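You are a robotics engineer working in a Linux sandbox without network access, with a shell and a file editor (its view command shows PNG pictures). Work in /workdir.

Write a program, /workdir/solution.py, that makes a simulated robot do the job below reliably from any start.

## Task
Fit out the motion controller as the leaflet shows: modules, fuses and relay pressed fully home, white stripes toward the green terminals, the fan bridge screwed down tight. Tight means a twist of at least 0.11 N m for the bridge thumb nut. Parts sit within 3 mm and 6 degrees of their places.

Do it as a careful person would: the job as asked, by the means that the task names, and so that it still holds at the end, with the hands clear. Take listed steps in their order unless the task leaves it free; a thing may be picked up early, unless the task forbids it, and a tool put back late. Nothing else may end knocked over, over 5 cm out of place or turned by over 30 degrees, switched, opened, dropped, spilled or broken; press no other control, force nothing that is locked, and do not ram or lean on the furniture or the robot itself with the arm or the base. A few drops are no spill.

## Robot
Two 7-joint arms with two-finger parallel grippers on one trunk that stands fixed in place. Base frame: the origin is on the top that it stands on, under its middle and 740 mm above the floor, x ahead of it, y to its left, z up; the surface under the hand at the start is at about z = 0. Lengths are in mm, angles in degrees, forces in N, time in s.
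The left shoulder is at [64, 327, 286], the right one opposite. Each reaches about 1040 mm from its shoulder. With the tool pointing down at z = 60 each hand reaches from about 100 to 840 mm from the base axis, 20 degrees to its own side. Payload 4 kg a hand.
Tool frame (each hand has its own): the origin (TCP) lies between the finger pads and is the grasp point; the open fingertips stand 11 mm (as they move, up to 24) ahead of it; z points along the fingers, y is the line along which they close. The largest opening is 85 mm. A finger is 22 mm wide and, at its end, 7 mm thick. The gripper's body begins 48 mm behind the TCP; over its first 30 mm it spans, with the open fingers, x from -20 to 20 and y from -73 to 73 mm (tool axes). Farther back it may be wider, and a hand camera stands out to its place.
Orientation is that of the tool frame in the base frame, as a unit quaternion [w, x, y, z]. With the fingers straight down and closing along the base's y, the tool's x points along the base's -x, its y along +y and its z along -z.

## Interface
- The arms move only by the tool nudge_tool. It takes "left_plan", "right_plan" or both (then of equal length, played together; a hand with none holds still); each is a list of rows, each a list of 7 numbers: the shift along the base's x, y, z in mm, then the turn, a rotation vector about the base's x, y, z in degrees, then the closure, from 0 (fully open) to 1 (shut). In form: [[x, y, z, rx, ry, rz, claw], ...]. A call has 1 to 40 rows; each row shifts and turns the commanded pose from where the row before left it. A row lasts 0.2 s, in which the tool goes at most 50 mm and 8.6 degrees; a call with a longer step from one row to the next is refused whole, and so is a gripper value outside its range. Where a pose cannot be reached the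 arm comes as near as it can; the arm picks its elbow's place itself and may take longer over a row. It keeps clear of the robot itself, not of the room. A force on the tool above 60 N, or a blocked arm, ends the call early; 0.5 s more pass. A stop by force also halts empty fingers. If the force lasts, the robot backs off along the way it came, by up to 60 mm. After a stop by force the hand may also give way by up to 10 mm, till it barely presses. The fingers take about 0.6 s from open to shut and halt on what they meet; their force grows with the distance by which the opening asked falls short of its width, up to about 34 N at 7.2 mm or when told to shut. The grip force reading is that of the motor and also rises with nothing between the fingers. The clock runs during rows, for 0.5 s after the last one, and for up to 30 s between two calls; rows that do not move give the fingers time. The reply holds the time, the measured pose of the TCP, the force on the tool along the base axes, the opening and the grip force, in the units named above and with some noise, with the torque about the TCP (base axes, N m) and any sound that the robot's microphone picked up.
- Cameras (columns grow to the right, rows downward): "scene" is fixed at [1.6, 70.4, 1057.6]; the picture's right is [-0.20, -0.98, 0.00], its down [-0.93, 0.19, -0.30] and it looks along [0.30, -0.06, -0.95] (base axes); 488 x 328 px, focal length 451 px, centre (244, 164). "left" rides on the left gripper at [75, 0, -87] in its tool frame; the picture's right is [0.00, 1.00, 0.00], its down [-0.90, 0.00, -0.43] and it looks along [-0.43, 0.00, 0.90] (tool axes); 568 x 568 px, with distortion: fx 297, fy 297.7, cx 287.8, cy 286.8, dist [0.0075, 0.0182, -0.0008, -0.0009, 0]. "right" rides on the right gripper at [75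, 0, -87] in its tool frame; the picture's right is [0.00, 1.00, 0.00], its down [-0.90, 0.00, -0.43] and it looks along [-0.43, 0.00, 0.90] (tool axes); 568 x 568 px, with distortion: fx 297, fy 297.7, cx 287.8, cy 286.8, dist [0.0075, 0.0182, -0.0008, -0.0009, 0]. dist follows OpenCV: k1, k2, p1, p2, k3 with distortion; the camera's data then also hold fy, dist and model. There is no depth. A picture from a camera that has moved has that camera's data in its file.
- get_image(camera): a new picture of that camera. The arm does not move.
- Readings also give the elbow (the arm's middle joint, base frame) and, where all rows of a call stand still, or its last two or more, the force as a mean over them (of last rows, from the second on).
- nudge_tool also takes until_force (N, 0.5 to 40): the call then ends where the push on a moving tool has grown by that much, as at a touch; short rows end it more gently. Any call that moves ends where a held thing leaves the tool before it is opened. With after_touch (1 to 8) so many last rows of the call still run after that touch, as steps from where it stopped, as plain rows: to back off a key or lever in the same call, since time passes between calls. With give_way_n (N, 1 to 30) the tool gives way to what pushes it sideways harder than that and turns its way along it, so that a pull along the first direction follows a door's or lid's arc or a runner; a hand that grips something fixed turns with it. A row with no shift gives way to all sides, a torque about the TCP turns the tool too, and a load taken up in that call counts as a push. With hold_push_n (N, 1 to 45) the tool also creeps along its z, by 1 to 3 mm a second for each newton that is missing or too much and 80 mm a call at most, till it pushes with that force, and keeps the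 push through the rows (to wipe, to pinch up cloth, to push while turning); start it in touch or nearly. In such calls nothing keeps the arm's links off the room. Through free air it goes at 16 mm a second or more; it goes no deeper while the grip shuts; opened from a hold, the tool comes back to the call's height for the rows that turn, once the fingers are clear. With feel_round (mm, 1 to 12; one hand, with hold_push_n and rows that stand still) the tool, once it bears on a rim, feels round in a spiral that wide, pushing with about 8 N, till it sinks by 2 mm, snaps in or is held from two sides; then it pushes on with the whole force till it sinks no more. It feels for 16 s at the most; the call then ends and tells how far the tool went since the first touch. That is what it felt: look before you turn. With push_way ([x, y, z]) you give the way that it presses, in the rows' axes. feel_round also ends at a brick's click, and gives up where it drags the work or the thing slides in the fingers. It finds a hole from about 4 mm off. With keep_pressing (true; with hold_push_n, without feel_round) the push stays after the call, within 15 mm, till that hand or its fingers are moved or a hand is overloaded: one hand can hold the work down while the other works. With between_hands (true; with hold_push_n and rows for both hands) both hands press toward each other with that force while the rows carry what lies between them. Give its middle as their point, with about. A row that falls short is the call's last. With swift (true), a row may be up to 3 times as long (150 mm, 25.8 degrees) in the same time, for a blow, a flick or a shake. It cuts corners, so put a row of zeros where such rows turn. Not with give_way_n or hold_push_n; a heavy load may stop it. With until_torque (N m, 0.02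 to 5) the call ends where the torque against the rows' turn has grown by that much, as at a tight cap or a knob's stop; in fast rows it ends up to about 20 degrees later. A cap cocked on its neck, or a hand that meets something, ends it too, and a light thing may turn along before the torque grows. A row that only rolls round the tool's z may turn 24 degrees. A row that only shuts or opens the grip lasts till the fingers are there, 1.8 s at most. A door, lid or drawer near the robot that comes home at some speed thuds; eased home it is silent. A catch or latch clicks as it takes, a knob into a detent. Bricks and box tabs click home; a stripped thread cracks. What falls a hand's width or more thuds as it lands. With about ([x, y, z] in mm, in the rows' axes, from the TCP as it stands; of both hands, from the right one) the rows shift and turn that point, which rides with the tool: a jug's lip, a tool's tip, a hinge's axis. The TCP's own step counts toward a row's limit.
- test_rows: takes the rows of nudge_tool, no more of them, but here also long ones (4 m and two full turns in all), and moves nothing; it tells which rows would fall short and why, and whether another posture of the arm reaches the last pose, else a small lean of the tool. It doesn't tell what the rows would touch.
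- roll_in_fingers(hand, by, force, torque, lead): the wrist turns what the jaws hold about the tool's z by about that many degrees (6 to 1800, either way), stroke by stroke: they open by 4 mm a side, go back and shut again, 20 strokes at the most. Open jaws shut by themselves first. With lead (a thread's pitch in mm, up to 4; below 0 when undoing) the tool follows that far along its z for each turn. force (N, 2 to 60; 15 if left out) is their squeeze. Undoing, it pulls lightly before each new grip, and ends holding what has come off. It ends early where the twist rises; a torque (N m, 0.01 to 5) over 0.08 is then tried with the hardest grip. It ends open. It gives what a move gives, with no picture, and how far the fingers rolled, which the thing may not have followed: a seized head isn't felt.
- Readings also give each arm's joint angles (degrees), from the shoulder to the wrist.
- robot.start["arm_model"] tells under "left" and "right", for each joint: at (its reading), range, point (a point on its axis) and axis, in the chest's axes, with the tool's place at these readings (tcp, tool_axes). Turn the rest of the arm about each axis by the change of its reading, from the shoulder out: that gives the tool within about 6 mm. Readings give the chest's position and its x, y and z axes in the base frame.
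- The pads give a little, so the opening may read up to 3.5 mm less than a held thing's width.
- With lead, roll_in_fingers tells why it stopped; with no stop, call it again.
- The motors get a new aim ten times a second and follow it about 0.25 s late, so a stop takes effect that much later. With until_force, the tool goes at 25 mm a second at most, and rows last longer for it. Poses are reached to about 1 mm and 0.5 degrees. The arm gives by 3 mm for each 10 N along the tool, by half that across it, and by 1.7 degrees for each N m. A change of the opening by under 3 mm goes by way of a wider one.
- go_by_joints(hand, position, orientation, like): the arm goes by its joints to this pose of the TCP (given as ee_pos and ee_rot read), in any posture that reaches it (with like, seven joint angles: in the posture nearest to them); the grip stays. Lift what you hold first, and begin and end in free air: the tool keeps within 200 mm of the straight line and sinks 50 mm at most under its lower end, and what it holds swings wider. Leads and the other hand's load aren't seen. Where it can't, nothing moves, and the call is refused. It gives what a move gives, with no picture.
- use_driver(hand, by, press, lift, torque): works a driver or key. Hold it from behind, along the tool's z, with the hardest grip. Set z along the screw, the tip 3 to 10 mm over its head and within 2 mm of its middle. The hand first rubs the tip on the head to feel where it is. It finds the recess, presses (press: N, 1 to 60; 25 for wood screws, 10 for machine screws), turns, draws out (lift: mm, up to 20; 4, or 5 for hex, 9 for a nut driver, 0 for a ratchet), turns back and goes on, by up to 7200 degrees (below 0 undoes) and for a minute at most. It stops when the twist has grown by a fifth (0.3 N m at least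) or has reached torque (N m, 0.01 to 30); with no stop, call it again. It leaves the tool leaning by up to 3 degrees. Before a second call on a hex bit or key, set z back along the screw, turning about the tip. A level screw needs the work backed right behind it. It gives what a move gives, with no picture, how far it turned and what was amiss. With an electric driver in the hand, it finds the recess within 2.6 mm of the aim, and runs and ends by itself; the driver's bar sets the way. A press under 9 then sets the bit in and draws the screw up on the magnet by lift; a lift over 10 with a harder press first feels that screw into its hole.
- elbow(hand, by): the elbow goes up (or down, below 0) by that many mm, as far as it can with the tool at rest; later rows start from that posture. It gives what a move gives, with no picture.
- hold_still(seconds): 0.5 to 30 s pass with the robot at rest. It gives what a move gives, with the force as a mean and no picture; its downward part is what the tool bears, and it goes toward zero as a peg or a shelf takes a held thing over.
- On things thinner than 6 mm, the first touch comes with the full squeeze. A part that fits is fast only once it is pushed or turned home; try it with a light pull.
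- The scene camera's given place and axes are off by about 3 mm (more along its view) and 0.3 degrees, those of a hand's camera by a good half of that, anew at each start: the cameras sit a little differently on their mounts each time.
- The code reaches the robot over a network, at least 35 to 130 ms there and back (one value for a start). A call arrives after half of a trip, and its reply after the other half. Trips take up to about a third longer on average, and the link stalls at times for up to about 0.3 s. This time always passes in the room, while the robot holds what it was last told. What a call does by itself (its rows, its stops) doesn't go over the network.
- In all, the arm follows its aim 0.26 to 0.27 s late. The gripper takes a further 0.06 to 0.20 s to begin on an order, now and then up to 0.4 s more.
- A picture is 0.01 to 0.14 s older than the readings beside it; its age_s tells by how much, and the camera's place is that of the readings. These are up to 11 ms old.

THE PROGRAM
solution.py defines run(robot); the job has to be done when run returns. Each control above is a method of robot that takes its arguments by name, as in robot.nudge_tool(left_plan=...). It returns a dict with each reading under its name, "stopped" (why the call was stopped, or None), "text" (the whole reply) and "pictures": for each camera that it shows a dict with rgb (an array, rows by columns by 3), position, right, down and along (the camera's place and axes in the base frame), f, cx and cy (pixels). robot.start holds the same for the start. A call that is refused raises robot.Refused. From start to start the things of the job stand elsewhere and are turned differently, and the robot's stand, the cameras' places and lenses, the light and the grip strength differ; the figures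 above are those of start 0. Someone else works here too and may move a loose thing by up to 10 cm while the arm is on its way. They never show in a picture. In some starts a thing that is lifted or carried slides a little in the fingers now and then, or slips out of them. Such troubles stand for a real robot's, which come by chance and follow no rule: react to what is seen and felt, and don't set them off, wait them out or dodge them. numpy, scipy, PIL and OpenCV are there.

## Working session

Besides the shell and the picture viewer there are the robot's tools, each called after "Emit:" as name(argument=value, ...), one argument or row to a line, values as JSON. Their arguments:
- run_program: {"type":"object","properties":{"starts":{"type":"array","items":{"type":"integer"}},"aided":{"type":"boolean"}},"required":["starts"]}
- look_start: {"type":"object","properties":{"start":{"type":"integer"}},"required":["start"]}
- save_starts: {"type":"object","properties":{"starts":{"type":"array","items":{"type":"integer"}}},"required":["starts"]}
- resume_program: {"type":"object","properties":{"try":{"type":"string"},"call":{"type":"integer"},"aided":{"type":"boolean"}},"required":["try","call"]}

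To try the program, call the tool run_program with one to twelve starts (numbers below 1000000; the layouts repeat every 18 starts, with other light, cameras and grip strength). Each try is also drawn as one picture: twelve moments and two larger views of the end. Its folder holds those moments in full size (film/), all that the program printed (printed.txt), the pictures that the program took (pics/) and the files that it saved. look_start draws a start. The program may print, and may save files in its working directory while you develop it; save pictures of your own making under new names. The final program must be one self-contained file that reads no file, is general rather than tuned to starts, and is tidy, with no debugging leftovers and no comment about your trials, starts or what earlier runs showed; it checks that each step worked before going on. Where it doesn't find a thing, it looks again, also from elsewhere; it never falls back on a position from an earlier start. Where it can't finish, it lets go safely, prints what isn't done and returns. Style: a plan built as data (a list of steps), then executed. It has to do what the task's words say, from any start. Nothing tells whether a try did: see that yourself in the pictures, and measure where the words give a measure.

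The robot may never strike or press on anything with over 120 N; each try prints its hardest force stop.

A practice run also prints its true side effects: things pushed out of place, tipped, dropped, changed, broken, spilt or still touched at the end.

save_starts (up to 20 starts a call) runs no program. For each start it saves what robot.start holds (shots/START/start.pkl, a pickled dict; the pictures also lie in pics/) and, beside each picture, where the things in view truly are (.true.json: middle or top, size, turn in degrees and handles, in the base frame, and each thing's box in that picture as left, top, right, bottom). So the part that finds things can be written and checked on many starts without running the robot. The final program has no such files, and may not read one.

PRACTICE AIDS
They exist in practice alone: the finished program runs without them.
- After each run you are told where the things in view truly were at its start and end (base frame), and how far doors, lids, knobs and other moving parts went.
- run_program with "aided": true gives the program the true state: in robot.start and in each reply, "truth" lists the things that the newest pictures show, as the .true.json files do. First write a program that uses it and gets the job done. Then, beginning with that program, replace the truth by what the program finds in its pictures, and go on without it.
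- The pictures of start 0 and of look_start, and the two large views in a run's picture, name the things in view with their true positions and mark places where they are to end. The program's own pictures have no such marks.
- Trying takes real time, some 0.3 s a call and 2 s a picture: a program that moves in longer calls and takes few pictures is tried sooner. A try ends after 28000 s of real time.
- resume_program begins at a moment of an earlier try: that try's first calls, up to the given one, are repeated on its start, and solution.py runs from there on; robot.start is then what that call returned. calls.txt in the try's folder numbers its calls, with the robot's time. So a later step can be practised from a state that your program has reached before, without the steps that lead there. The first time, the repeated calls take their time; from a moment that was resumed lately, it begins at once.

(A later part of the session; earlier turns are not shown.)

```bash
cd /workdir && cat src/g_routes.py src/h_hands.py
```

```text
# ---------------------------------------------------------------- grasps, and routes from where a part lies to its seat

PAD_HALF_WIDTH, STEEPEST, LIFT = 11, 68, 90


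def surface(shape, step=0.8):
    """Points on the four-cornered faces of a shape, with their normals and the areas that they stand for."""
    points, normals, areas = [], [], []
    for face, normal in zip(shape.faces, shape.normals):
        if len(face) == 4:
            sides = shape.corners[face[[1, 3]]] - shape.corners[face[0]]
            lengths = np.linalg.norm(sides, axis=1)
            shares = np.array(list(itertools.product(*[(np.arange(n) + 0.5) / n for n in np.ceil(lengths / step)])))
            points += list(shape.corners[face[0]] + shares @ sides)
            normals += [normal] * len(shares)
            areas += [lengths.prod() / len(shares)] * len(shares)
    return np.array(points), np.array(normals), np.array(areas)


class Grasps:
    """Ways to pinch a kind of thing, the best first: tool poses in its frame. Those of a family have the same axes."""

    def __init__(self, kind, from_above):
        shape, rows = kind.shape, []
        points, normals, areas = surface(shape)
        lines = [(turn(Z, 90), 0)] + [(turn(Z, 0), 3)] * (kind.symmetry != ROUND) + [(turn(X, 90), 10)] * (kind.tips is None)
        for family, ((line, extra), lean) in enumerate(itertools.product(lines, (0,) if from_above else range(0, 360, 10))):
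            axes = (line @ turn(Y, lean) @ DOWN)[:3, :3]
            faces = np.abs(normals @ axes[:, 1]) > 0.3
            across, aside, deep = ((points[faces] - shape.centre) @ axes).T
            depths = np.arange(deep.min() + 3, min(deep.max() + 2, deep.min() + 30))
            depths = np.array([shape.centre[2] - kind.tips]) if from_above else depths
            for offset in (0,) if from_above else range(-15, 16, 3):
                margins = np.minimum(PAD_HALF_WIDTH - np.abs(across - offset), depths[:, None] - deep)
                halves = np.max(np.abs(aside) * (margins > -1.2), 1)
                patches = np.minimum(*[((margins > 0.5) & (side * aside > halves[:, None] - 0.35)) @ areas[faces] for side in (-1, 1)])
                for depth, half, patch in zip(depths, halves, patches):
                    span = 2 * (half if from_above else np.abs(aside).max())
                    if patch > 3.5 and span < FULL_OPENING - 8:
                        tool = pose(shape.centre, axes) @ shift(offset, 0, depth - tip_reach(2 * half))
                        cost = extra + 70 / np.sqrt(patch) + 0.02 * offset ** 2
                        rows += [(cost, 2 * family + k, tool * (sign, sign, 1, 1), 2 * half, span) for k, sign in enumerate((1, -1))]
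        rows.sort(key=lambda row: row[0])
        self.costs, self.families, self.tools, self.widths, self.spans = (np.array(column) for column in zip(*rows))
        self.reaches = np.array([tip_reach(width) for width in self.widths])

    def fingertips(self, chosen, play):
        """Points on what the ends of the fingers sweep as they close from that far off the part, in the tool frame."""
        across, out, back = np.array([(x, y, z) for x in np.linspace(-1, 1, 7) for y in np.linspace(0, 1, 4)
                                      for z in (0, 6, 12) if z == 0 or abs(x) == 1]).T
        inner, outer = self.widths[chosen, None] / 2, self.spans[chosen, None] / 2 + play + 7.5
        finger = np.broadcast_arrays(across * PAD_HALF_WIDTH, inner + out * (outer - inner), self.reaches[chosen, None] - back)
        return np.concatenate([np.stack(finger, 2) * (1, side, 1) for side in (-1, 1)], 1)


grasps_for = cache(Grasps)


def raised(T, height):
    """A tool pose taken up by so much, square to the line along which the fingers close."""
    return shift(*height * unit(Z - T[:3, 1] * T[2, 1])) @ T


@dataclass
class Leg:
    """One hand carries a part from its start to a target."""

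    cost: float
    hand: "Hand"
    start: np.ndarray
    target: np.ndarray
    grasp: np.ndarray  # the tool's pose in the part's frame
    width: float
    opening: float
    last: bool  # the target is the part's seat


class Router:
    """Plans how a part gets to its seat: at once, or by way of being put down in handier poses."""

    def __init__(self, world, hands, thing, seat):
        self.hands, self.thing, self.kind, self.seat = hands, thing, thing.kind, seat
        self.relief, self.spots, self.strains = world.relief(thing), world.free_spots(thing), {}
        self.room = self.play = None

    def first_leg(self, numbers_of_stops):
        """Tries routes with wide margins first, then with narrow ones."""
        for margin in (2, 1):
            self.room, self.play = Room(self.relief, margin), 2 * margin
            for stops in numbers_of_stops:
                leg = self.route(self.thing.pose, stops)
                if leg:
                    return leg
        raise Failed("no hand can get hold of it where it lies")

    def route(self, T, stops):
        """The first leg, with the cost of all, of a route with so many stops on the table."""
        grasps = grasps_for(self.kind, stops == 0 and self.kind.tips is not None)
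        starts = self.kind.twins(T)
        picks = np.array([self.costs(grasps, start, 0.4, np.ones(len(grasps.costs), bool)) for start in starts])
        cheapest = picks.min(0) + grasps.costs

        def leg_to(target, extra=0):
            costs = cheapest + self.costs(grasps, target, 0.4 if stops else 2, np.isfinite(cheapest).any(0)) + extra
            hand, k = np.unravel_index(costs.argmin(), costs.shape)
            return Leg(costs[hand, k], self.hands[hand], starts[picks[:, hand, k].argmin()], target,
                       grasps.tools[k], grasps.widths[k], grasps.spans[k] + 2 * self.play, stops == 0)

        if np.isinf(cheapest).all():
            return None
        if stops == 0:
            legs = [leg_to(target) for target in self.kind.twins(self.seat)]
        else:
            legs = self.legs_with_stop(leg_to, stops)
        return min((leg for leg in legs if np.isfinite(leg.cost)), key=lambda leg: leg.cost, default=None)

    def legs_with_stop(self, leg_to, stops):
        legs, fair = [], 70 * (stops + 1)
        for spot in self.spots:
            places = [shift(*spot) @ turn(Z, yaw) for yaw in range(0, 360, 30)]
            ways = [(leg_to(place @ release, extra), place @ rest) for rest, release, extra in self.releases(stops) for place in places]
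            ways = sorted((way for way in ways if np.isfinite(way[0].cost)), key=lambda way: way[0].cost)
            for leg, rest in ways[:8 if stops == 1 else 2]:
                onward = self.route(rest, stops - 1)
                if onward:
                    legs.append(replace(leg, cost=leg.cost + onward.cost))
            if any(leg.cost < fair for leg in legs):
                break
            fair += 15
        return legs

    def releases(self, stops):
        """Rests from which the seat may be reached in time, poses from which the part drops into them, and their cost."""
        for rest in self.kind.rests:
            tilt, steadiness = angle(rest[:3, 2], Z), self.kind.steadiness(rest)
            if rest is self.kind.rests[0] or (steadiness > 10 and tilt < 115 * (stops - 1)):
                yield rest, rest, 100 / steadiness
                for axis in (X, -X, Y, -Y) if tilt < 1 and steadiness > 25 else ():
                    yield rest, self.kind.stood(turn(axis, 12) @ rest, np.zeros(3)), 15

    def costs(self, grasps, T, margin, among):
        """For each hand and grasp, the cost of holding the part at that pose; infinite where it can't be done."""
        costs = np.full((len(self.hands), len(among)), np.inf)
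        chosen = np.flatnonzero(among & (grasps.tools[:, :3, 2] @ T[2, :3] < -np.cos(np.radians(STEEPEST))))
        tools = T @ grasps.tools[chosen]
        tips = grasps.fingertips(chosen, self.play) @ tools[:, :3, :3].transpose(0, 2, 1) + tools[:, None, :3, 3]
        chosen = chosen[self.room.tight.clearance(tips) > margin] if len(chosen) else chosen
        for family in np.unique(grasps.families[chosen]):
            members = chosen[grasps.families[chosen] == family]
            tool = T @ grasps.tools[members[0]]
            cost = self.room.cost(tool, grasps.spans[members[0]] + 2 * self.play) + 0.15 * angle(tool[:3, 2], -Z)
            if np.isfinite(cost):
                costs[:, members] = [[cost + self.strain(hand, tool)] for hand in self.hands]
        return costs

    def strain(self, hand, tool):
        key = hand.name, np.rint(tool[:3] * (10, 10, 10, 0.1)).astype(int).tobytes()
        if key not in self.strains:
            missed = sum(other is hand and np.all(np.less(gap(tool, T), (15, 15))) for other, T in self.thing.misses)
            self.strains[key] = hand.strain([raised(tool, LIFT), tool]) + 40 * missed
        return self.strains[key]


# ---------------------------------------------------------------- the hands

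STILL = [0.0] * 6


class Hand:
    """One arm with its gripper and camera: its latest readings and its moves."""

    def __init__(self, robot, name):
        self.robot, self.name, self.side = robot, name, 1 if name == "left" else -1
        self.arm = Arm(robot.start["arm_model"][name], robot.start["chest position"])
        self.camera = Camera(robot.start["pictures"][name])
        self.claw, self.parked, self.snapped, self.stopped, self.text = 0.0, False, False, None, ""
        self.park = np.array([300, 560 * self.side, 320])
        self.read(robot.start)
        self.aim = self.tool

    def read(self, reply):
        w, *xyz = reply[self.name + "_ee_rot"]
        self.tool = pose(reply[self.name + "_ee_pos"], Rotation.from_quat([*xyz, w]).as_matrix())
        self.joints, self.width = np.array(reply[self.name + "_joint angles"]), reply[self.name + "_width"]

    def call(self, control, aim=None, **arguments):
        """Gives an order after which the tool is to be at aim, or wherever it comes to."""
        reply = control(**{name: value for name, value in arguments.items() if value is not None})
        self.read(reply)
        self.stopped, self.text = reply["stopped"], reply["text"]
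        self.snapped |= "snap" in self.text
        self.aim = self.tool if self.stopped or aim is None else aim
        if self.stopped and ("left the tool" in self.stopped or "blocked" in self.stopped or "60" in self.stopped):
            raise Failed(self.stopped)

    def nudge(self, rows, aim=None, **options):
        plan = [[*map(float, row), self.claw] for row in rows]
        self.call(self.robot.nudge_tool, aim, **{self.name + "_plan": plan}, **options)

    def move(self, T, step=45, touch=None):
        """Goes straight to a pose, by so much a row. With touch, it ends where it meets that force."""
        way, twist = T[:3, 3] - self.aim[:3, 3], rotvec(T[:3, :3] @ self.aim[:3, :3].T)
        count = min(int(max(np.linalg.norm(way) / step, np.linalg.norm(twist) / 8)) + 1, 39)
        self.nudge([np.r_[way, twist] / count] * count + [STILL], T, until_force=touch)

    def move_exactly(self, T):
        for _ in range(3):
            self.move(T)
            if np.all(np.less(gap(self.tool, T), (0.9, 0.6))):
                return
            self.aim = self.tool
        if np.any(np.greater(gap(self.tool, T), (2, 1.5))):
            raise Failed("the arm fell short of a pose")

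    def set_opening(self, opening):
        """Takes effect with the next rows."""
        self.claw = float(np.clip(1 - opening / FULL_OPENING, 0, 1))

    def grip(self, opening):
        self.set_opening(opening)
        self.nudge([STILL], self.aim)

    def push_down(self, force, rows=(STILL,) * 7, feel=None):
        """Pushes straight down during the rows; with feel, it feels round so widely for a hole."""
        self.nudge(rows, hold_push_n=force, push_way=[0, 0, -1], feel_round=feel)

    def look(self):
        rgb = self.robot.get_image(camera=self.name)["pictures"][self.name]["rgb"]
        return View(self.camera, rgb, self.tool).behind([(hand_shape(self.width), self.tool)])

    def strain(self, course):
        """The least strain of a course; infinite if it comes near to where the other hand is parked."""
        ends = carry(course[-1], [(0, 0, 0), (0, 0, -self.arm.hand)])
        other = self.park * (1, -1, 1) + [(0, 0, 0), (0, 0, self.arm.hand)]
        return self.arm.course(course)[1].min() if np.linalg.norm(ends[:, None] - other, axis=2).min() > 260 else np.inf

    def travel(self, courses, room, load):
        """Goes to the start of the best of the (cost, poses), in a posture that suits all its poses. Returns these."""
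        ways = []
        for cost, course in courses:
            postures, strains = self.arm.course(course)
            costs = cost + strains + 0.15 * np.abs(postures - self.joints).max(1)
            ways += [(costs[k], postures[k], course) for k in np.argsort(costs)[:4] if np.isfinite(costs[k])]
        for _, posture, course in sorted(ways, key=lambda way: way[0])[:30]:
            path = [self.arm.forward(joints)[0] for joints in np.linspace(self.joints, posture, 20)]
            heights = [room.headroom(T, load) for T in path]
            if min(heights) < min(20, heights[0] - 3, heights[-1] - 3):
                continue
            x, y, z, w = Rotation.from_matrix(course[0][:3, :3]).as_quat()
            try:
                self.call(self.robot.go_by_joints, course[0], hand=self.name, position=course[0][:3, 3].tolist(),
                          orientation=[w, x, y, z], like=posture.tolist())
            except self.robot.Refused:
                continue
            self.parked = False
            return course
        return None
```

```bash
cd /workdir && cat tmp/t14.py tmp/t15.py tmp/t16.py tmp/t22.py tools/data.py tmp/collect.py
```

```text
import sys,time;sys.path.insert(0,'tools')
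from data import *
import data
N={'red driver module':'red driver','purple driver module':'purple driver','processor module':'processor','radio module':'radio','brass spacer':'spacer','bridge thumb nut':'thumb nut','motion controller':'controller'}
for s in map(int,sys.argv[1:]):
    truth,V,B=calibrated(s);V=[v for v in V if v.tag=='survey'];known=[];t0=time.time();out=[];allf=[]
    tb=Table(V);chance=tb.top*1.;qs=[]
    for names in(['controller'],['module tray'],['fan bridge'],['fan tray'],['red driver']*2+['purple driver']*3+['relay','yellow fuse','blue fuse','radio','processor']+['spacer','thumb nut']*2):
        found,ms=find(V,[KINDS[n] for n in names],known,chance*(GRID[...,0]<500) if not known else chance)
        for m in found:
            if m.kind.shape.radius>50: m.pose=refine([e.view for e in evidence_round(V,m.kind,m.centre,[],3)],[m.kind.shape],m.pose,FLAT if m.kind.flat else LOOSE,softens=(3,2,2,1))
            known.append((m.kind.shape,m.pose));tb.explain(m.kind.shape,m.pose);allf.append((m.kind.name,m.pose))
        chance=tb.top*~tb.bulky*np.clip((750-np.linalg.norm(GRID-known[0][1][:3,3],axis=2))/300,.05,1)
        for m in ms:
            d=min([(np.linalg.norm(m.centre-t['centre']),t['tilt']) for t in truth if N.get(t['name'],t['name'])==m.kind.name] or [(-1,0)])
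            if m in found:
                qs.append(m.quality)
                if d[0]>8 and m.kind.name!='controller' or m.quality<1.3: out.append(f"**{m.kind.name} {m.quality:.1f} d{d[0]:.0f} {m.centre[:2].round()}")
            elif m.quality*chance[cell_of(m.centre)]>.9 and not any(np.linalg.norm(m.centre-f.centre)<25 for f in found): out.append(f"(rej {m.kind.name} {m.quality:.1f} {m.centre.round()})")
        if len(found)<len(names): out.append(f'FEW {len(found)}/{len(names)}')
    pickle.dump(allf,open(f'tmp/found{s}.pkl','wb'))
    print(s,round(time.time()-t0),'; '.join(out));data._c.clear()
import sys,time;sys.path.insert(0,'tools')
from data import *
import data
N={'red driver module':'red driver','purple driver module':'purple driver','processor module':'processor','radio module':'radio','brass spacer':'spacer','bridge thumb nut':'thumb nut','motion controller':'controller'}
ims=[];labs=[];E=[];res=[];tt=[];trays=[]
for s in map(int,sys.argv[2:]):
    truth,V,B=calibrated(s);allf=[(KINDS[n],T) for n,T in pickle.load(open(f'tmp/found{s}.pkl','rb'))]
    ground=Relief();far=[v for v in V if v.tag in('survey','board')];t0=time.time()
    for i,(k,T) in enumerate(allf):
        if k.flat:
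            T=B if k.name=='controller' else locate_flat(far,k,T,[(f[0].shape,f[1]) for f in allf if not f[0].flat])
            allf[i]=(k,T)
            for _,o,b,t in k.shape.solids: ground.add(carry(T,np.c_[o,np.full(len(o),t)]))
            if k.name=='fan tray':
                g=np.stack(np.meshgrid(np.arange(-130,130),-np.arange(-130,130),[8.]),-1)[:,:,0]
                v=max(far,key=lambda v:v.sees(carry(T,g[::8,::8])).mean());px=v.project(carry(T,g)).astype(np.float32);im=bright(cv2.remap(v.rgb,px[...,0],px[...,1],cv2.INTER_CUBIC)*v.camera.gain*255,200)
                for _,o,b,t in k.shape.solids: cv2.polylines(im,[np.int32(o*(1,-1)+130)],True,(0,255,0),1)
                trays.append(cv2.resize(im,None,fx=.7,fy=.7,interpolation=cv2.INTER_AREA))
    t1=time.time()-t0;exact=[f for f in allf if f[0].flat]
    for t in truth:
        vs=[v for v in V if v.tag==t['name']+'|%d,%d'%tuple(t['centre'][:2])]
        if not vs: continue
        k=KINDS[N.get(t['name'],t['name'])];c=np.array(t['centre'])
        me=min([f for f in allf if f[0] is k],key=lambda f:np.linalg.norm(carry(f[1],k.shape.centre)-c))
        t0=time.time();m=locate(vs,k,carry(me[1],k.shape.centre),[(f[0].shape,f[1]) for f in allf if f is not me],ground);tt.append(time.time()-t0)
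        d=m.centre-c;tilt=angle(m.pose[:3,2],Z);yaw=np.degrees(np.arctan2(m.pose[1,0],m.pose[0,0]));per=360/k.symmetry
        dy=(yaw-t['yaw']+per/2)%per-per/2 if k.symmetry<12 and t['tilt']<10 else 0
        dt=tilt-t['tilt'] if k.name!='spacer' else min(tilt,180-tilt)-t['tilt']
        res.append((s,t,k.name,m.pose));exact.append((k,m.pose))
        bad=np.linalg.norm(d)>1.5 or abs(dt)>2 or abs(dy)>2 or m.quality<1.3
        E.append((k.name,np.r_[d,dt,dy,m.quality]))
        if bad:
            print(s,k.name,'T',t['tilt'],'d',d.round(1),f'dt {dt:.0f} dy {dy:.0f} q {m.quality:.1f}')
            ims.append(np.hstack([show(v,k.shape,m.pose,95) for v in vs]));labs.append(f"{s} T{t['tilt']}"+('!' if bad else ''))
    pickle.dump([(k.name,T) for k,T in exact],open(f'tmp/exact{s}.pkl','wb'))
    data._c.clear()
print('time',np.mean(tt),np.max(tt),t1)
pickle.dump((E,ims,labs,res),open(f'tmp/r{sys.argv[1]}.pkl','wb'));montage(trays,f'tmp/tray{sys.argv[1]}.png',6,1,sys.argv[2:])
import sys;sys.path.insert(0,'tools')
from data import *
A,B=[pickle.load(open(f'tmp/r{k}.pkl','rb')) for k in 'ab'];E,ims,labs,res=[a+b for a,b in zip(A,B)]
for n in KINDS:
    e=np.array([x for k,x in E if k==n])
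    if len(e): print(f'{n:14}',len(e),'med',np.median(e,0),'mad',np.median(np.abs(e-np.median(e,0)),0)[:5],'minmargin',e[:,5].min().round(2))
montage(ims[:48],'tmp/m.png',8,1,labs)
import sys,time;sys.path.insert(0,'tools')
from data import *
import data,lib
class R: pass
def seats(B):
    S={n:B@shift(*at,14) for n,(at,_) in SOCKETS.items()}
    return [('red driver',S['axis 1']),('purple driver',S['axis 2']),('red driver',S['axis 3']),('purple driver',S['axis 4']),('purple driver',S['axis 5']),('blue fuse',S['15 A']),('yellow fuse',S['20 A']),('relay',S['relay']),('radio',S['radio']),('processor',S['processor']),
      ('spacer',B@shift(-92,28,11.6)),('spacer',B@shift(92,28,11.6)),('fan bridge',B@shift(0,28,41.6)),('thumb nut',B@shift(-92,28,45.6)),('thumb nut',B@shift(92,28,45.6))]
def tl(T): return round(angle(T[:3,2],-Z)*np.sign(T[2,0]+1e-9))
for s in map(int,sys.argv[1:]):
    truth,V,B=calibrated(s);r=R();r.start=pickle.load(open(f'shots/{s}/start.pkl','rb'));hands=[Hand(r,h) for h in HANDS]
    W=World();W.table=Table([v for v in V if v.tag=='survey']);data._c.clear();del V
    W.things=[Thing(KINDS[n],T) for n,T in pickle.load(open(f'tmp/exact{s}.pkl','rb'))];W.board=W.things[0]
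    for t in W.things: W.table.explain(t.kind.shape,t.pose)
    out=[]
    for n,S in seats(B):
        c=[t for t in W.loose if t.kind.name==n]
        if not c: continue
        t=c[0];t.pose=t.kind.plain(t.pose);t0=time.time();txt=''
        for k in range(5):
            tilt=angle(t.pose[:3,2],Z);sure=min(abs(angle(q[:3,2],Z)-tilt) for q in t.kind.rests+[np.eye(4)])<4 or n=='fan bridge'
            try: leg=Router(W,hands,t,S).first_leg((0,1,2,3) if sure else (1,0,2,3))
            except Failed as e: txt+=' FAIL';break
            txt+=f" {leg.hand.name[0]}T{tilt:.0f}[{tl(leg.start@leg.grasp)},{tl(leg.target@leg.grasp)}]c{leg.cost:.0f}"+('z' if abs(leg.grasp[2,1])>.9 else '')+('!' if leg.opening-leg.width<4.5 else '')
            if leg.last: break
            t.pose=t.kind.settled(leg.target,0);txt+=f"@{t.centre[0]:.0f},{t.centre[1]:.0f}"
        t.pose=S;t.fitted=True
        if 'FAIL' in txt or 'fuse' in n or leg.cost>60 or k>1: out.append(f"{n}:{txt} {time.time()-t0:.0f}s")
    print(s,'; '.join(out),flush=True)
import resource;print(resource.getrusage(0).ru_maxrss//1024,'MB')
import pickle,cv2,numpy as np,sys
sys.path.insert(0,'/workdir/tools');sys.path.insert(0,'/workdir')
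from montage import montage
np.set_printoptions(suppress=True,linewidth=160,precision=2)
STARTS=[0,2,3,4,5,6,9,10,12,13,16,17]
def load(s):
    import glob
    D=pickle.load(open(sorted(glob.glob(f'/workdir/runs/00[89]_start{s}/shots.pkl'))[0],'rb'))
    for p in D['shots']: p['rgb']=cv2.imdecode(p['png'],1)
    return D
def bright(im,k=210): return (255*np.clip(im/k,0,1)**.75).astype(np.uint8)[...,::-1].copy()
from lib import *
def views(D):
    cams={h:Camera([p for p in D['shots'] if p['hand']==h][0]) for h in HANDS}
    for h in HANDS: cams[h].balance([p['rgb'] for p in D['shots'] if p['hand']==h and p['tag']=='survey'])
    V=[]
    for p in D['shots']:
        v=View(cams[p['hand']],p['rgb'],p['tool']).behind([(hand_shape(p['width']),p['tool'])]);v.tag=p['tag'];v.hand=p['hand'];V.append(v)
    return cams,V
def true_pose(t,shape): return shift(*t['centre'])@turn(Z,t['yaw'])@shift(*-shape.centre)
def show(v,shape,T,size=130,soften=0.01):
    s=Sketch(v,shape,T,soften)
    if not s.window: return np.zeros((2*size,size,3),np.uint8)
    s.colour();k=size/max(s.image.shape[:2]);out=np.zeros((2*size,size,3),np.uint8)
    for i,im in enumerate((s.image,s.drawn*(0.4+.6*s.free[...,None]))):
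        im=cv2.resize(bright(im*255,230),None,fx=k,fy=k,interpolation=cv2.INTER_CUBIC)[:size,:size];out[i*size:i*size+im.shape[0],:im.shape[1]]=im
    return out
def fit_params(make,p,samples,free=(1,1,1,0,0,1),iters=4,h=0.25,sig=1.0):
    """samples: list of [views,T]; make(**p)->Shape or list; joint GN with poses eliminated"""
    p=dict(p);names=list(p);p0=np.array([p[n] for n in names],float);x=p0.copy()
    def mk(x):
        s=make(**dict(zip(names,x)));return s if isinstance(s,list) else [s]
    for it in range(iters):
        base=mk(x);n=len(x);var=[(mk(x+h*e),mk(x-h*e)) for e in np.eye(n)]
        H=np.eye(n)/sig**2;g=-(x-p0)/sig**2;back=[]
        for smp in samples:
            Vs,T=smp[:2];fr=np.flatnonzero(smp[2] if len(smp)>2 else free);m=len(fr);A=np.zeros((n+m,n+m));b=np.zeros(n+m);about=carry(T,base[0].centre)
            for v in Vs:
              for k,sh in enumerate(base):
                s=Sketch(v,sh,T,.5)
                if not s.window: continue
                bg=fill_in(s.image,(s.inside<.03)*s.free)
                def res(shape,T):
                    q=Sketch(v,shape,T,.5,s.window)
                    return (q.colour(bg)*s.free[...,None]).reshape(-1,3) if q.window else 0
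                r=res(sh,T);J=[(res(c[k],T)-res(a[k],T))/(2*h) for a,c in var]
                for j in fr:
                    e=np.eye(6)[j]*(h if j<3 else 1.0);J.append((res(sh,nudged(T,about,-e))-res(sh,nudged(T,about,e)))/(2*e.sum()))
                size=(r**2).sum(1);w=(s.inside.ravel()>.01)/(max(np.median(size[s.inside.ravel()>.01]),4e-4)+size/3)/30
                J=np.array(J).reshape(n+m,-1);W=np.repeat(w,3);A+=(J*W)@J.T;b+=(J*W)@r.ravel()
            P=np.linalg.inv(A[n:,n:]+np.eye(m)*.1);H+=A[:n,:n]-A[:n,n:]@P@A[n:,:n];g+=b[:n]-A[:n,n:]@P@b[n:];back.append((P,A[n:,:n],b[n:],fr,about))
        dx=np.clip(np.linalg.solve(H,g)*1.2,-1,1);x+=dx
        for smp,(P,B,b,fr,about) in zip(samples,back):
            st=np.zeros(6);st[fr]=np.clip(P@(b-B@dx),-2,2);smp[1]=nudged(smp[1],about,st)
    print({k:round(float(v),2) for k,v in zip(names,x)},'last',np.abs(dx).max().round(2))
    return dict(zip(names,x))
_c={}
def calibrated(s):
    if s not in _c:
        D=load(s);cams,V=views(D);T,c=pickle.load(open('/workdir/tmp/cal.pkl','rb'))[s]
        for h in HANDS: cams[h].mount,cams[h].blur=c[h]
        truth=D['truth']
        _c[s]=(truth,V,T)
    return _c[s]
import pickle
def run(robot):
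    g=Rig(robot);T=robot.start['truth'];side={'left':1,'right':-1}
    def park(h): g.travel(h,[(0,[shift(330,side[h]*480,260)@turn(Z,a)@DOWN]) for a in range(0,360,30)])
    B=[t for t in T if 'motion' in t['name']][0]['centre']
    park('right')
    for h in HANDS:
        s=side[h]
        for k,(x,y,yaw) in enumerate(((380,430,70),(380,230,70),(360,0,70),(300,-100,-10),(290,120,-30),(330,420,-70))):
            if g.travel(h,[(0,[shift(x,s*y,240)@turn(Z,s*yaw)@DOWN])]): g.shot(h,'survey')
        for yaw,lean in((80,25),(170,-10),(-90,5),(0,-15)):
            if g.travel(h,[(abs(d)+3*abs(l-lean),[shift(B[0],B[1],20)@turn(Z,s*yaw+d)@turn(Y,l)@DOWN@shift(-35,0,-105)]) for d in(0,20,-20,40,-40,60,-60) for l in(lean,0,-lean)]): g.shot(h,'board')
        for t in T:
            c=np.array(t['centre'])
            if 'controller' in t['name'] or 'board' in t['name']: continue
            dl,dr=[np.linalg.norm(c[:2]-g.arms[a].shoulder[:2]) for a in HANDS]
            mine='left' if abs(dl-420)<abs(dr-420) else 'right'
            if mine!=h: continue
            out=unit(np.append(c[:2]-g.arms[h].shoulder[:2],0));opts=[]
            for lean in(0,15,-15,30,-30):
                for yaw in range(0,360,30):
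                    F=shift(c[0],c[1],12)@turn(np.cross(Z,out),lean)@turn(Z,yaw)@DOWN
                    poses=[F@shift(-95,0,-85-abs(lean)*.5),F@shift(0,0,-85-abs(lean)*.5)]
                    if min(g.relief.clearance(carry(P,BODY_POINTS)) for P in poses)>0: opts.append((abs(lean),poses))
            poses=g.travel(h,opts)
            if poses:
                g.shot(h,t['name']+'|%d,%d'%tuple(c[:2]));g.move(h,poses[1]);g.shot(h,t['name']+'|%d,%d'%tuple(c[:2]))
        park(h)
    pickle.dump(dict(shots=g.shots,truth=T),open('shots.pkl','wb'))
```

View /workdir/start0/pics/000_scene.png

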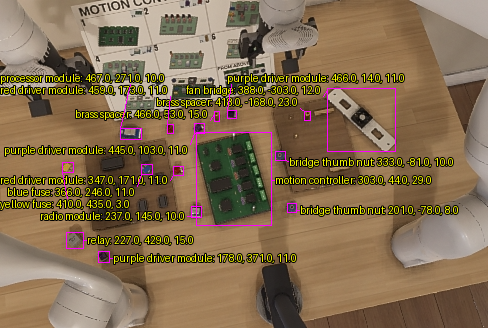

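```bash
cd /workdir && cat tmp/rig1.py tmp/e4.py; cat runs/012_start0/printed.txt | head -60; ls runs/012_start0 runs/011_start0
```

```text
import sys;sys.path.insert(0,'/workdir')
from lib import *
import pickle
np.set_printoptions(suppress=True,linewidth=160,precision=2)
MARKS=TERMINALS+COLOUR_BARS+list(SOCKET_SHAPES.values())
class Rig:
    def __init__(self, robot):
        self.robot, self.now = robot, robot.start
        st=pickle.load(open('/workdir/shots/0/start.pkl','rb')) if 'arm_model' not in robot.start else robot.start
        self.arms = {h: Arm(st["arm_model"][h], st["chest position"]) for h in HANDS}
        self.aim = {h: self.tool(h) for h in HANDS}
        self.claw = dict.fromkeys(HANDS, 0.0)
        self.relief = Relief(); self.relief.heights[:]=45
        for x in range(530,740,10): self.relief.heights[x+150:,:]=max(45,min(280,(x-520)*1.7))
        self.relief=self.relief.grown(10)
        self.cams={};self.truth=robot.start.get('truth');self.log=[]
    def tool(self, hand):
        w, *xyz = self.now[hand + "_ee_rot"]
        return pose(self.now[hand + "_ee_pos"], Rotation.from_quat([*xyz, w]).as_matrix())
    def joints(self, hand): return np.array(self.now[hand + "_joint angles"])
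    def force(self,hand): return np.array(self.now.get(hand+'_mean force') or self.now[hand+'_wrist_force'])
    def err(self,hand,T): return offset_from(self.tool(hand),T,T[:3,3])
    def move(self,hand,T,rest=1,step=45,claw=None,**kw):
        if claw is not None: self.claw[hand]=claw
        d=T[:3,3]-self.aim[hand][:3,3];r=rotvec(T[:3,:3]@self.aim[hand][:3,:3].T)
        n=int(max(np.linalg.norm(d)/step,np.linalg.norm(r)/8))+1
        self.now=self.robot.nudge_tool(**{hand+'_plan':[[*d/n,*r/n,self.claw[hand]]]*n+[[0]*6+[self.claw[hand]]]*rest},**kw)
        self.aim[hand]=T if not self.now['stopped'] else self.tool(hand)
        return self.now['stopped']
    def grip(self,hand,opening):
        self.move(hand,self.aim[hand],claw=1-opening/85,rest=0)
    def settle(self,hand,T,n=3,tol=.15,say=False):
        for k in range(n):
            e=self.err(hand,T)
            if say: print('   settle',e)
            if np.linalg.norm(e[:3])<tol and np.linalg.norm(e[3:])<.15: break
            self.aim[hand]=self.tool(hand);self.move(hand,T,rest=2)
        self.aim[hand]=T
    def safe(self,hand,a,b):
        P=np.vstack([BODY_POINTS[::5],finger_points(85,12)])
        A=self.arms[hand]
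        return min(self.relief.clearance(carry(A.forward(a+(b-a)*t)[0],P)) for t in np.linspace(0,1,12)[1:-1])>0
    def travel(self,hand,options):
        A=self.arms[hand];q0=self.joints(hand);c=[]
        for extra,poses in options:
            q,s=A.course(poses);s=s+extra+0.15*np.abs(q-q0).max(1)
            c+=[(s[k],q[k],poses) for k in np.argsort(s)[:3] if np.isfinite(s[k])]
        c.sort(key=lambda t:t[0])
        for s,q,poses in c[:25]:
            if not self.safe(hand,q0,q): continue
            x,y,z,w=Rotation.from_matrix(poses[0][:3,:3]).as_quat()
            try: self.now=self.robot.go_by_joints(hand=hand,position=poses[0][:3,3].tolist(),orientation=[w,x,y,z],like=q.tolist())
            except self.robot.Refused as e: print('REF',q0,q.round(),e);continue
            self.aim[hand]=poses[0]
            if self.now['stopped']: print('STOP',self.now['stopped'])
            return poses
        print('NOWAY',hand,len(c),options[0][1][0][:3,3]);return None
    def look(self,hand,tag=''):
        r=self.robot.get_image(camera=hand);p=r['pictures'][hand];self.seen=r.get('truth')
        if hand not in self.cams: self.cams[hand]=Camera(p);self.cams[hand].balance([p['rgb']])
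        hands=[(self.tool(h),self.now[h+'_width']) for h in HANDS]
        self.log.append(dict({k:v for k,v in p.items() if k!='rgb'},png=cv2.imencode('.png',p['rgb'])[1],tag=tag,hand=hand,tool=self.tool(hand),hands=hands,width=self.now[hand+'_width'],truth=self.seen))
        return View(self.cams[hand],p['rgb'],self.tool(hand),hands)
    def park(self,h):
        if self.tool(h)[2,3]<110: self.move(h,shift(z=115-self.tool(h)[2,3])@self.aim[h])
        self.travel(h,[(0,[shift(330,(480 if h=='left' else -480),260)@turn(Z,a)@DOWN]) for a in range(0,360,30)])
    def calibrate(self,hands):
        t=[t for t in self.truth if 'motion' in t['name']][0];B=t['centre'];V=[]
        for h in hands:
            self.park('left' if h=='right' else 'right');s=1 if h=='left' else -1
            for yaw,lean in((80,25),(170,-10),(-90,5),(0,-15)):
                if self.travel(h,[(abs(d)+3*abs(l-lean),[shift(B[0],B[1],20)@turn(Z,s*yaw+d)@turn(Y,l)@DOWN@shift(-35,0,-105)]) for d in(0,20,-20,40,-40,60,-60) for l in(lean,0,-lean)]): V.append(self.look(h,'board'))
        T=calibrate(V,MARKS,shift(B[0],B[1],0)@turn(Z,t['yaw']));judge_blur(V,TERMINALS[::2],T)
        self.board=T
    def save(self):
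        pickle.dump(dict(shots=self.log,truth=self.truth,board=self.board,cal={h:(c.mount,c.blur,c.gain) for h,c in self.cams.items()}),open('shots.pkl','wb'))
    def true(self,name,shape,k=0):
        t=[t for t in self.truth if t['name']==name][k]
        T=shift(*t['centre'])@turn(Z,t['yaw'])@shift(*-shape.centre);T[2,3]=t['foot_top_z'][0];return T
def heard(g): return [l for l in g.now['text'].split('\n') if not l.startswith(('left_','right_','chest','time_s','left j','right j'))]
def run(robot):
    g=Rig(robot);D=pickle.load(open('/workdir/runs/011_start0/shots.pkl','rb'));g.truth=D['truth'];g.board=D['board']
    for h in HANDS:
        p=[p for p in D['shots'] if p['hand']==h][0];p['rgb']=cv2.imdecode(p['png'],1);c=g.cams[h]=Camera(p);c.mount,c.blur,c.gain=D['cal'][h]
    h='right';rng=np.random.default_rng(0)
    try:
        P=g.true('fan bridge',BRIDGE);P[2,3]=4
        Gs=[shift(z=5.5+22.4)@turn(Z,a)@DOWN for a in(90,-90)]
        poses=g.travel(h,[(0,[P@G@shift(-20,0,-85),P@G]) for G in Gs]);G=inv(P)@poses[1]
        T=g.aim[h]
        for k in range(10):
            T=shift(*rng.normal(0,1.5,3))@T;g.move(h,T,rest=1);print(T[:3,3],g.tool(h)[:3,3],g.err(h,T)[:3])
        v=g.look(h);g.move(h,g.aim[h]@shift(-40,0,0));v2=g.look(h);P=refine([v,v2],[BRIDGE],P,softens=(5,5,4,3,3,2,2,1,1,.6))
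        g.move(h,P@G@shift(0,0,-25),claw=1-54/85);g.move(h,P@G,until_force=4);g.grip(h,0);I=inv(g.tool(h))@P;print('grip',g.now[h+'_width'],g.force(h))
        g.move(h,shift(z=90)@g.aim[h]);v=g.look(h,'held bridge')
        Q=refine([v],[BRIDGE],g.tool(h)@I,(1,1,1,3,1,2));I=inv(g.tool(h))@Q;print('in hand',offset_from(inv(I),G,G[:3,3]))
        Ss=[g.board@shift(0,STUD_Y,STUD_TOP)@turn(Z,a) for a in(0,180)]
        poses=g.travel(h,[(0,[shift(z=40)@S@inv(I),S@inv(I)]) for S in Ss]);S=poses[1]@I
        g.move(h,shift(z=3)@S@inv(I),rest=2);f0=g.force(h);v=g.look(h,'over')
        Q=refine([v],[BRIDGE],g.tool(h)@I,(1,1,1,3,1,2));print('again',offset_from(Q,g.tool(h)@I,Q[:3,3]))
        def where(tag): print(tag,offset_from(inv(S)@g.tool(h)@I,np.eye(4),np.zeros(3)),S[:3,:3].T@(g.force(h)-f0),g.now[h+'_torque'],heard(g))
        where('hover')
        for dz in(4,4,4,4,4,4):
            g.move(h,shift(z=-dz)@g.aim[h],rest=2,step=2);where('  plain')
            if (g.force(h)-f0)[2]>8: break
        g.grip(h,54);g.move(h,shift(z=90)@g.aim[h]);g.look(h,'done bridge');print([(carry(inv(g.board),t['centre']),t['tilt']) for t in g.seen if t['name']=='fan bridge'])
        P=g.true('bridge thumb nut',NUT,0)
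        S=g.board@shift(STUD_X,STUD_Y,STUD_TOP)
        Gs=[shift(z=6+24)@turn(Z,a)@DOWN for a in range(0,360,30)]
        poses=g.travel(h,[(0,[P@G@shift(-20,0,-85),P@G]) for G in Gs]);G=inv(P)@poses[1]
        v=g.look(h);P=refine([v],[NUT],P,(3,3,.01,.01,.01,.01))
        g.move(h,P@G@shift(0,0,-20),claw=1-32/85);g.move(h,P@G,until_force=4);g.grip(h,0);I=inv(g.tool(h))@P;print('grip',g.now[h+'_width'],g.force(h))
        g.move(h,shift(z=90)@g.aim[h]);v=g.look(h,'held nut')
        Q=refine([v],[NUT],g.tool(h)@I,(1,1,.3,1,1,.01));I=inv(g.tool(h))@Q;print('in hand',I[:3,3])
        poses=g.travel(h,[(0,[shift(z=40)@S@turn(Z,a)@inv(I),S@turn(Z,a)@inv(I)]) for a in range(0,360,30)]);S=poses[1]@I
        g.move(h,shift(z=3)@S@inv(I),rest=2);f0=g.force(h);where('hover')
        for dz in(3,3,3,3,3,3):
            g.move(h,shift(z=-dz)@g.aim[h],rest=2,step=2);where('  plain')
            if (g.force(h)-f0)[2]>4: break
        for k in range(3):
            g.now=robot.roll_in_fingers(hand=h,by=720,lead=.8,force=15,torque=.16);where('roll');g.look(h,'roll');print([(carry(inv(g.board),t['centre']),t['yaw']) for t in g.seen if t['name']=='bridge thumb nut'],g.now[h+'_width'])
    finally: g.save()
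[ 377.59 -286.24  117.86] [ 378.5 -286.5  117.7] [ 0.91 -0.26 -0.16]
[ 377.75 -287.04  118.4 ] [ 378.2 -287.7  117.5] [ 0.45 -0.66 -0.9 ]
[ 379.7  -285.62  117.35] [ 379.6 -285.8  116.6] [-0.1  -0.18 -0.75]
[ 377.81 -286.55  117.41] [ 378.1 -286.6  117.4] [ 0.29 -0.05 -0.01]
[ 374.32 -286.88  115.54] [ 374.7 -287.3  114.8] [ 0.38 -0.42 -0.74]
[ 373.22 -287.7   115.07] [ 373.7 -288.2  115.1] [ 0.48 -0.5   0.03]
[ 373.84 -286.14  114.87] [ 374.  -286.6  115.1] [ 0.16 -0.46  0.23]
[ 375.89 -287.13  115.4 ] [ 375.9 -287.1  115. ] [ 0.01  0.03 -0.4 ]
[ 377.24 -286.99  114.29] [ 376.9 -287.4  114.7] [-0.34 -0.41  0.41]
[ 375.86 -287.68  114.62] [ 375.7 -287.1  114.6] [-0.16  0.58 -0.02]
grip 40.0 [-0.07 -0.02  0.4 ]
in hand [ 0.26  1.09  0.07 -1.02 -0.35  0.29]
again [-0.21  0.06 -0.11  1.96  0.12 -0.04]
hover [-0.62  0.08  3.05  0.04  0.05  0.22] [0. 0. 0.] [-0.01, 0.0, 0.01] []
  plain [-0.41  0.27 -0.65  0.04  0.05  0.22] [ 0.1  -0.07  0.83] [0.02, -0.02, -0.01] []
  plain [-0.74 -0.22 -5.45  0.04  0.05  0.06] [-0.15  0.86  1.07] [0.03, -0.01, -0.11] []
  plain [-0.62  0.18 -9.15  0.04  0.05  0.14] [-0.3   0.25  1.44] [0.03, 0.01, -0.05] []
  plain [ -0.16   0.3  -12.15   0.13   0.13  -0.1 ] [-0.91  1.31  1.02] [0.04, 0.09, -0.16] []
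  plain [ -0.02   0.55 -12.65   0.04  -0.11   0.15] [-1.98 -0.7   7.82] [-0.03, 0.04, -0.09] []
  plain [  0.     0.63 -12.65   0.21   0.04   0.06] [-3.06 -1.97 16.34] [-0.04, -0.13, -0.04] []
[(array([-0.69, 28.21, 53.92]), 0)]
grip 22.2 [-0.13 -0.04  0.01]
in hand [ 1.03 -0.33 29.83]
hover [ 0.36 -0.76  3.48 -0.15  0.35  0.04] [0. 0. 0.] [0.02, 0.03, -0.01] []
  plain [ 0.26 -0.66  0.08 -0.15  0.35  0.04] [-0.23  0.44  0.99] [-0.01, 0.01, -0.03] []
  plain [ 0.41 -0.41 -3.62 -0.06  0.29 -0.01] [0.38 1.09 2.68] [-0.03, 0.03, 0.0] []
  plain [ 0.47 -0.47 -5.52 -0.15  0.35  0.04] [0.07 0.76 1.13] [0.0, 0.03, 0.01] []
  plain [ 0.89 -0.19 -7.82 -0.15  0.35  0.04] [2.74 1.6  3.23] [0.04, 0.0, -0.03] []
  plain [ 0.89 -0.19 -7.82 -0.15  0.35  0.04] [ 3.63  2.39 10.55] [-0.06, 0.07, -0.04] []
roll [  0.02   0.64  -9.7   -2.38  -3.56 179.94] [-0.11  0.24  1.12] [0.01, 0.02, 0.03] ['fingers rolled: 720.0', 'strokes: 5']
[(array([92.4 , 27.51, 56.92]), -175.0), (array([-23.77, 126.49,   9.92]), -20.0)] 32.7
roll [  -0.03    1.1   -10.68    3.42    4.59 -179.5 ] [0.23 0.62 1.13] [-0.02, 0.0, 0.03] ['fingers rolled: 720.0', 'strokes: 5']
[(array([92.45, 28.51, 55.92]), -173.0), (array([-23.77, 126.49,   9.92]), -20.0)] 32.7
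roll [  -0.05   -0.11  -11.93    2.17    1.52 -109.14] [-0.03  0.08  1.25] [0.02, 0.02, 0.0] ['fingers rolled: 632.0', 'strokes: 6', 'stopped: the twist at the wrist rose to the torque asked for']
[(array([92.45, 28.51, 53.92]), -95.0), (array([-23.77, 126.49,   9.92]), -20.0)] 33.9
runs/011_start0:
calls.txt
film
film.png
pics
printed.txt
shots.pkl
solution.py

runs/012_start0:
calls.txt
film
film.png
pics
printed.txt
shots.pkl
solution.py
```

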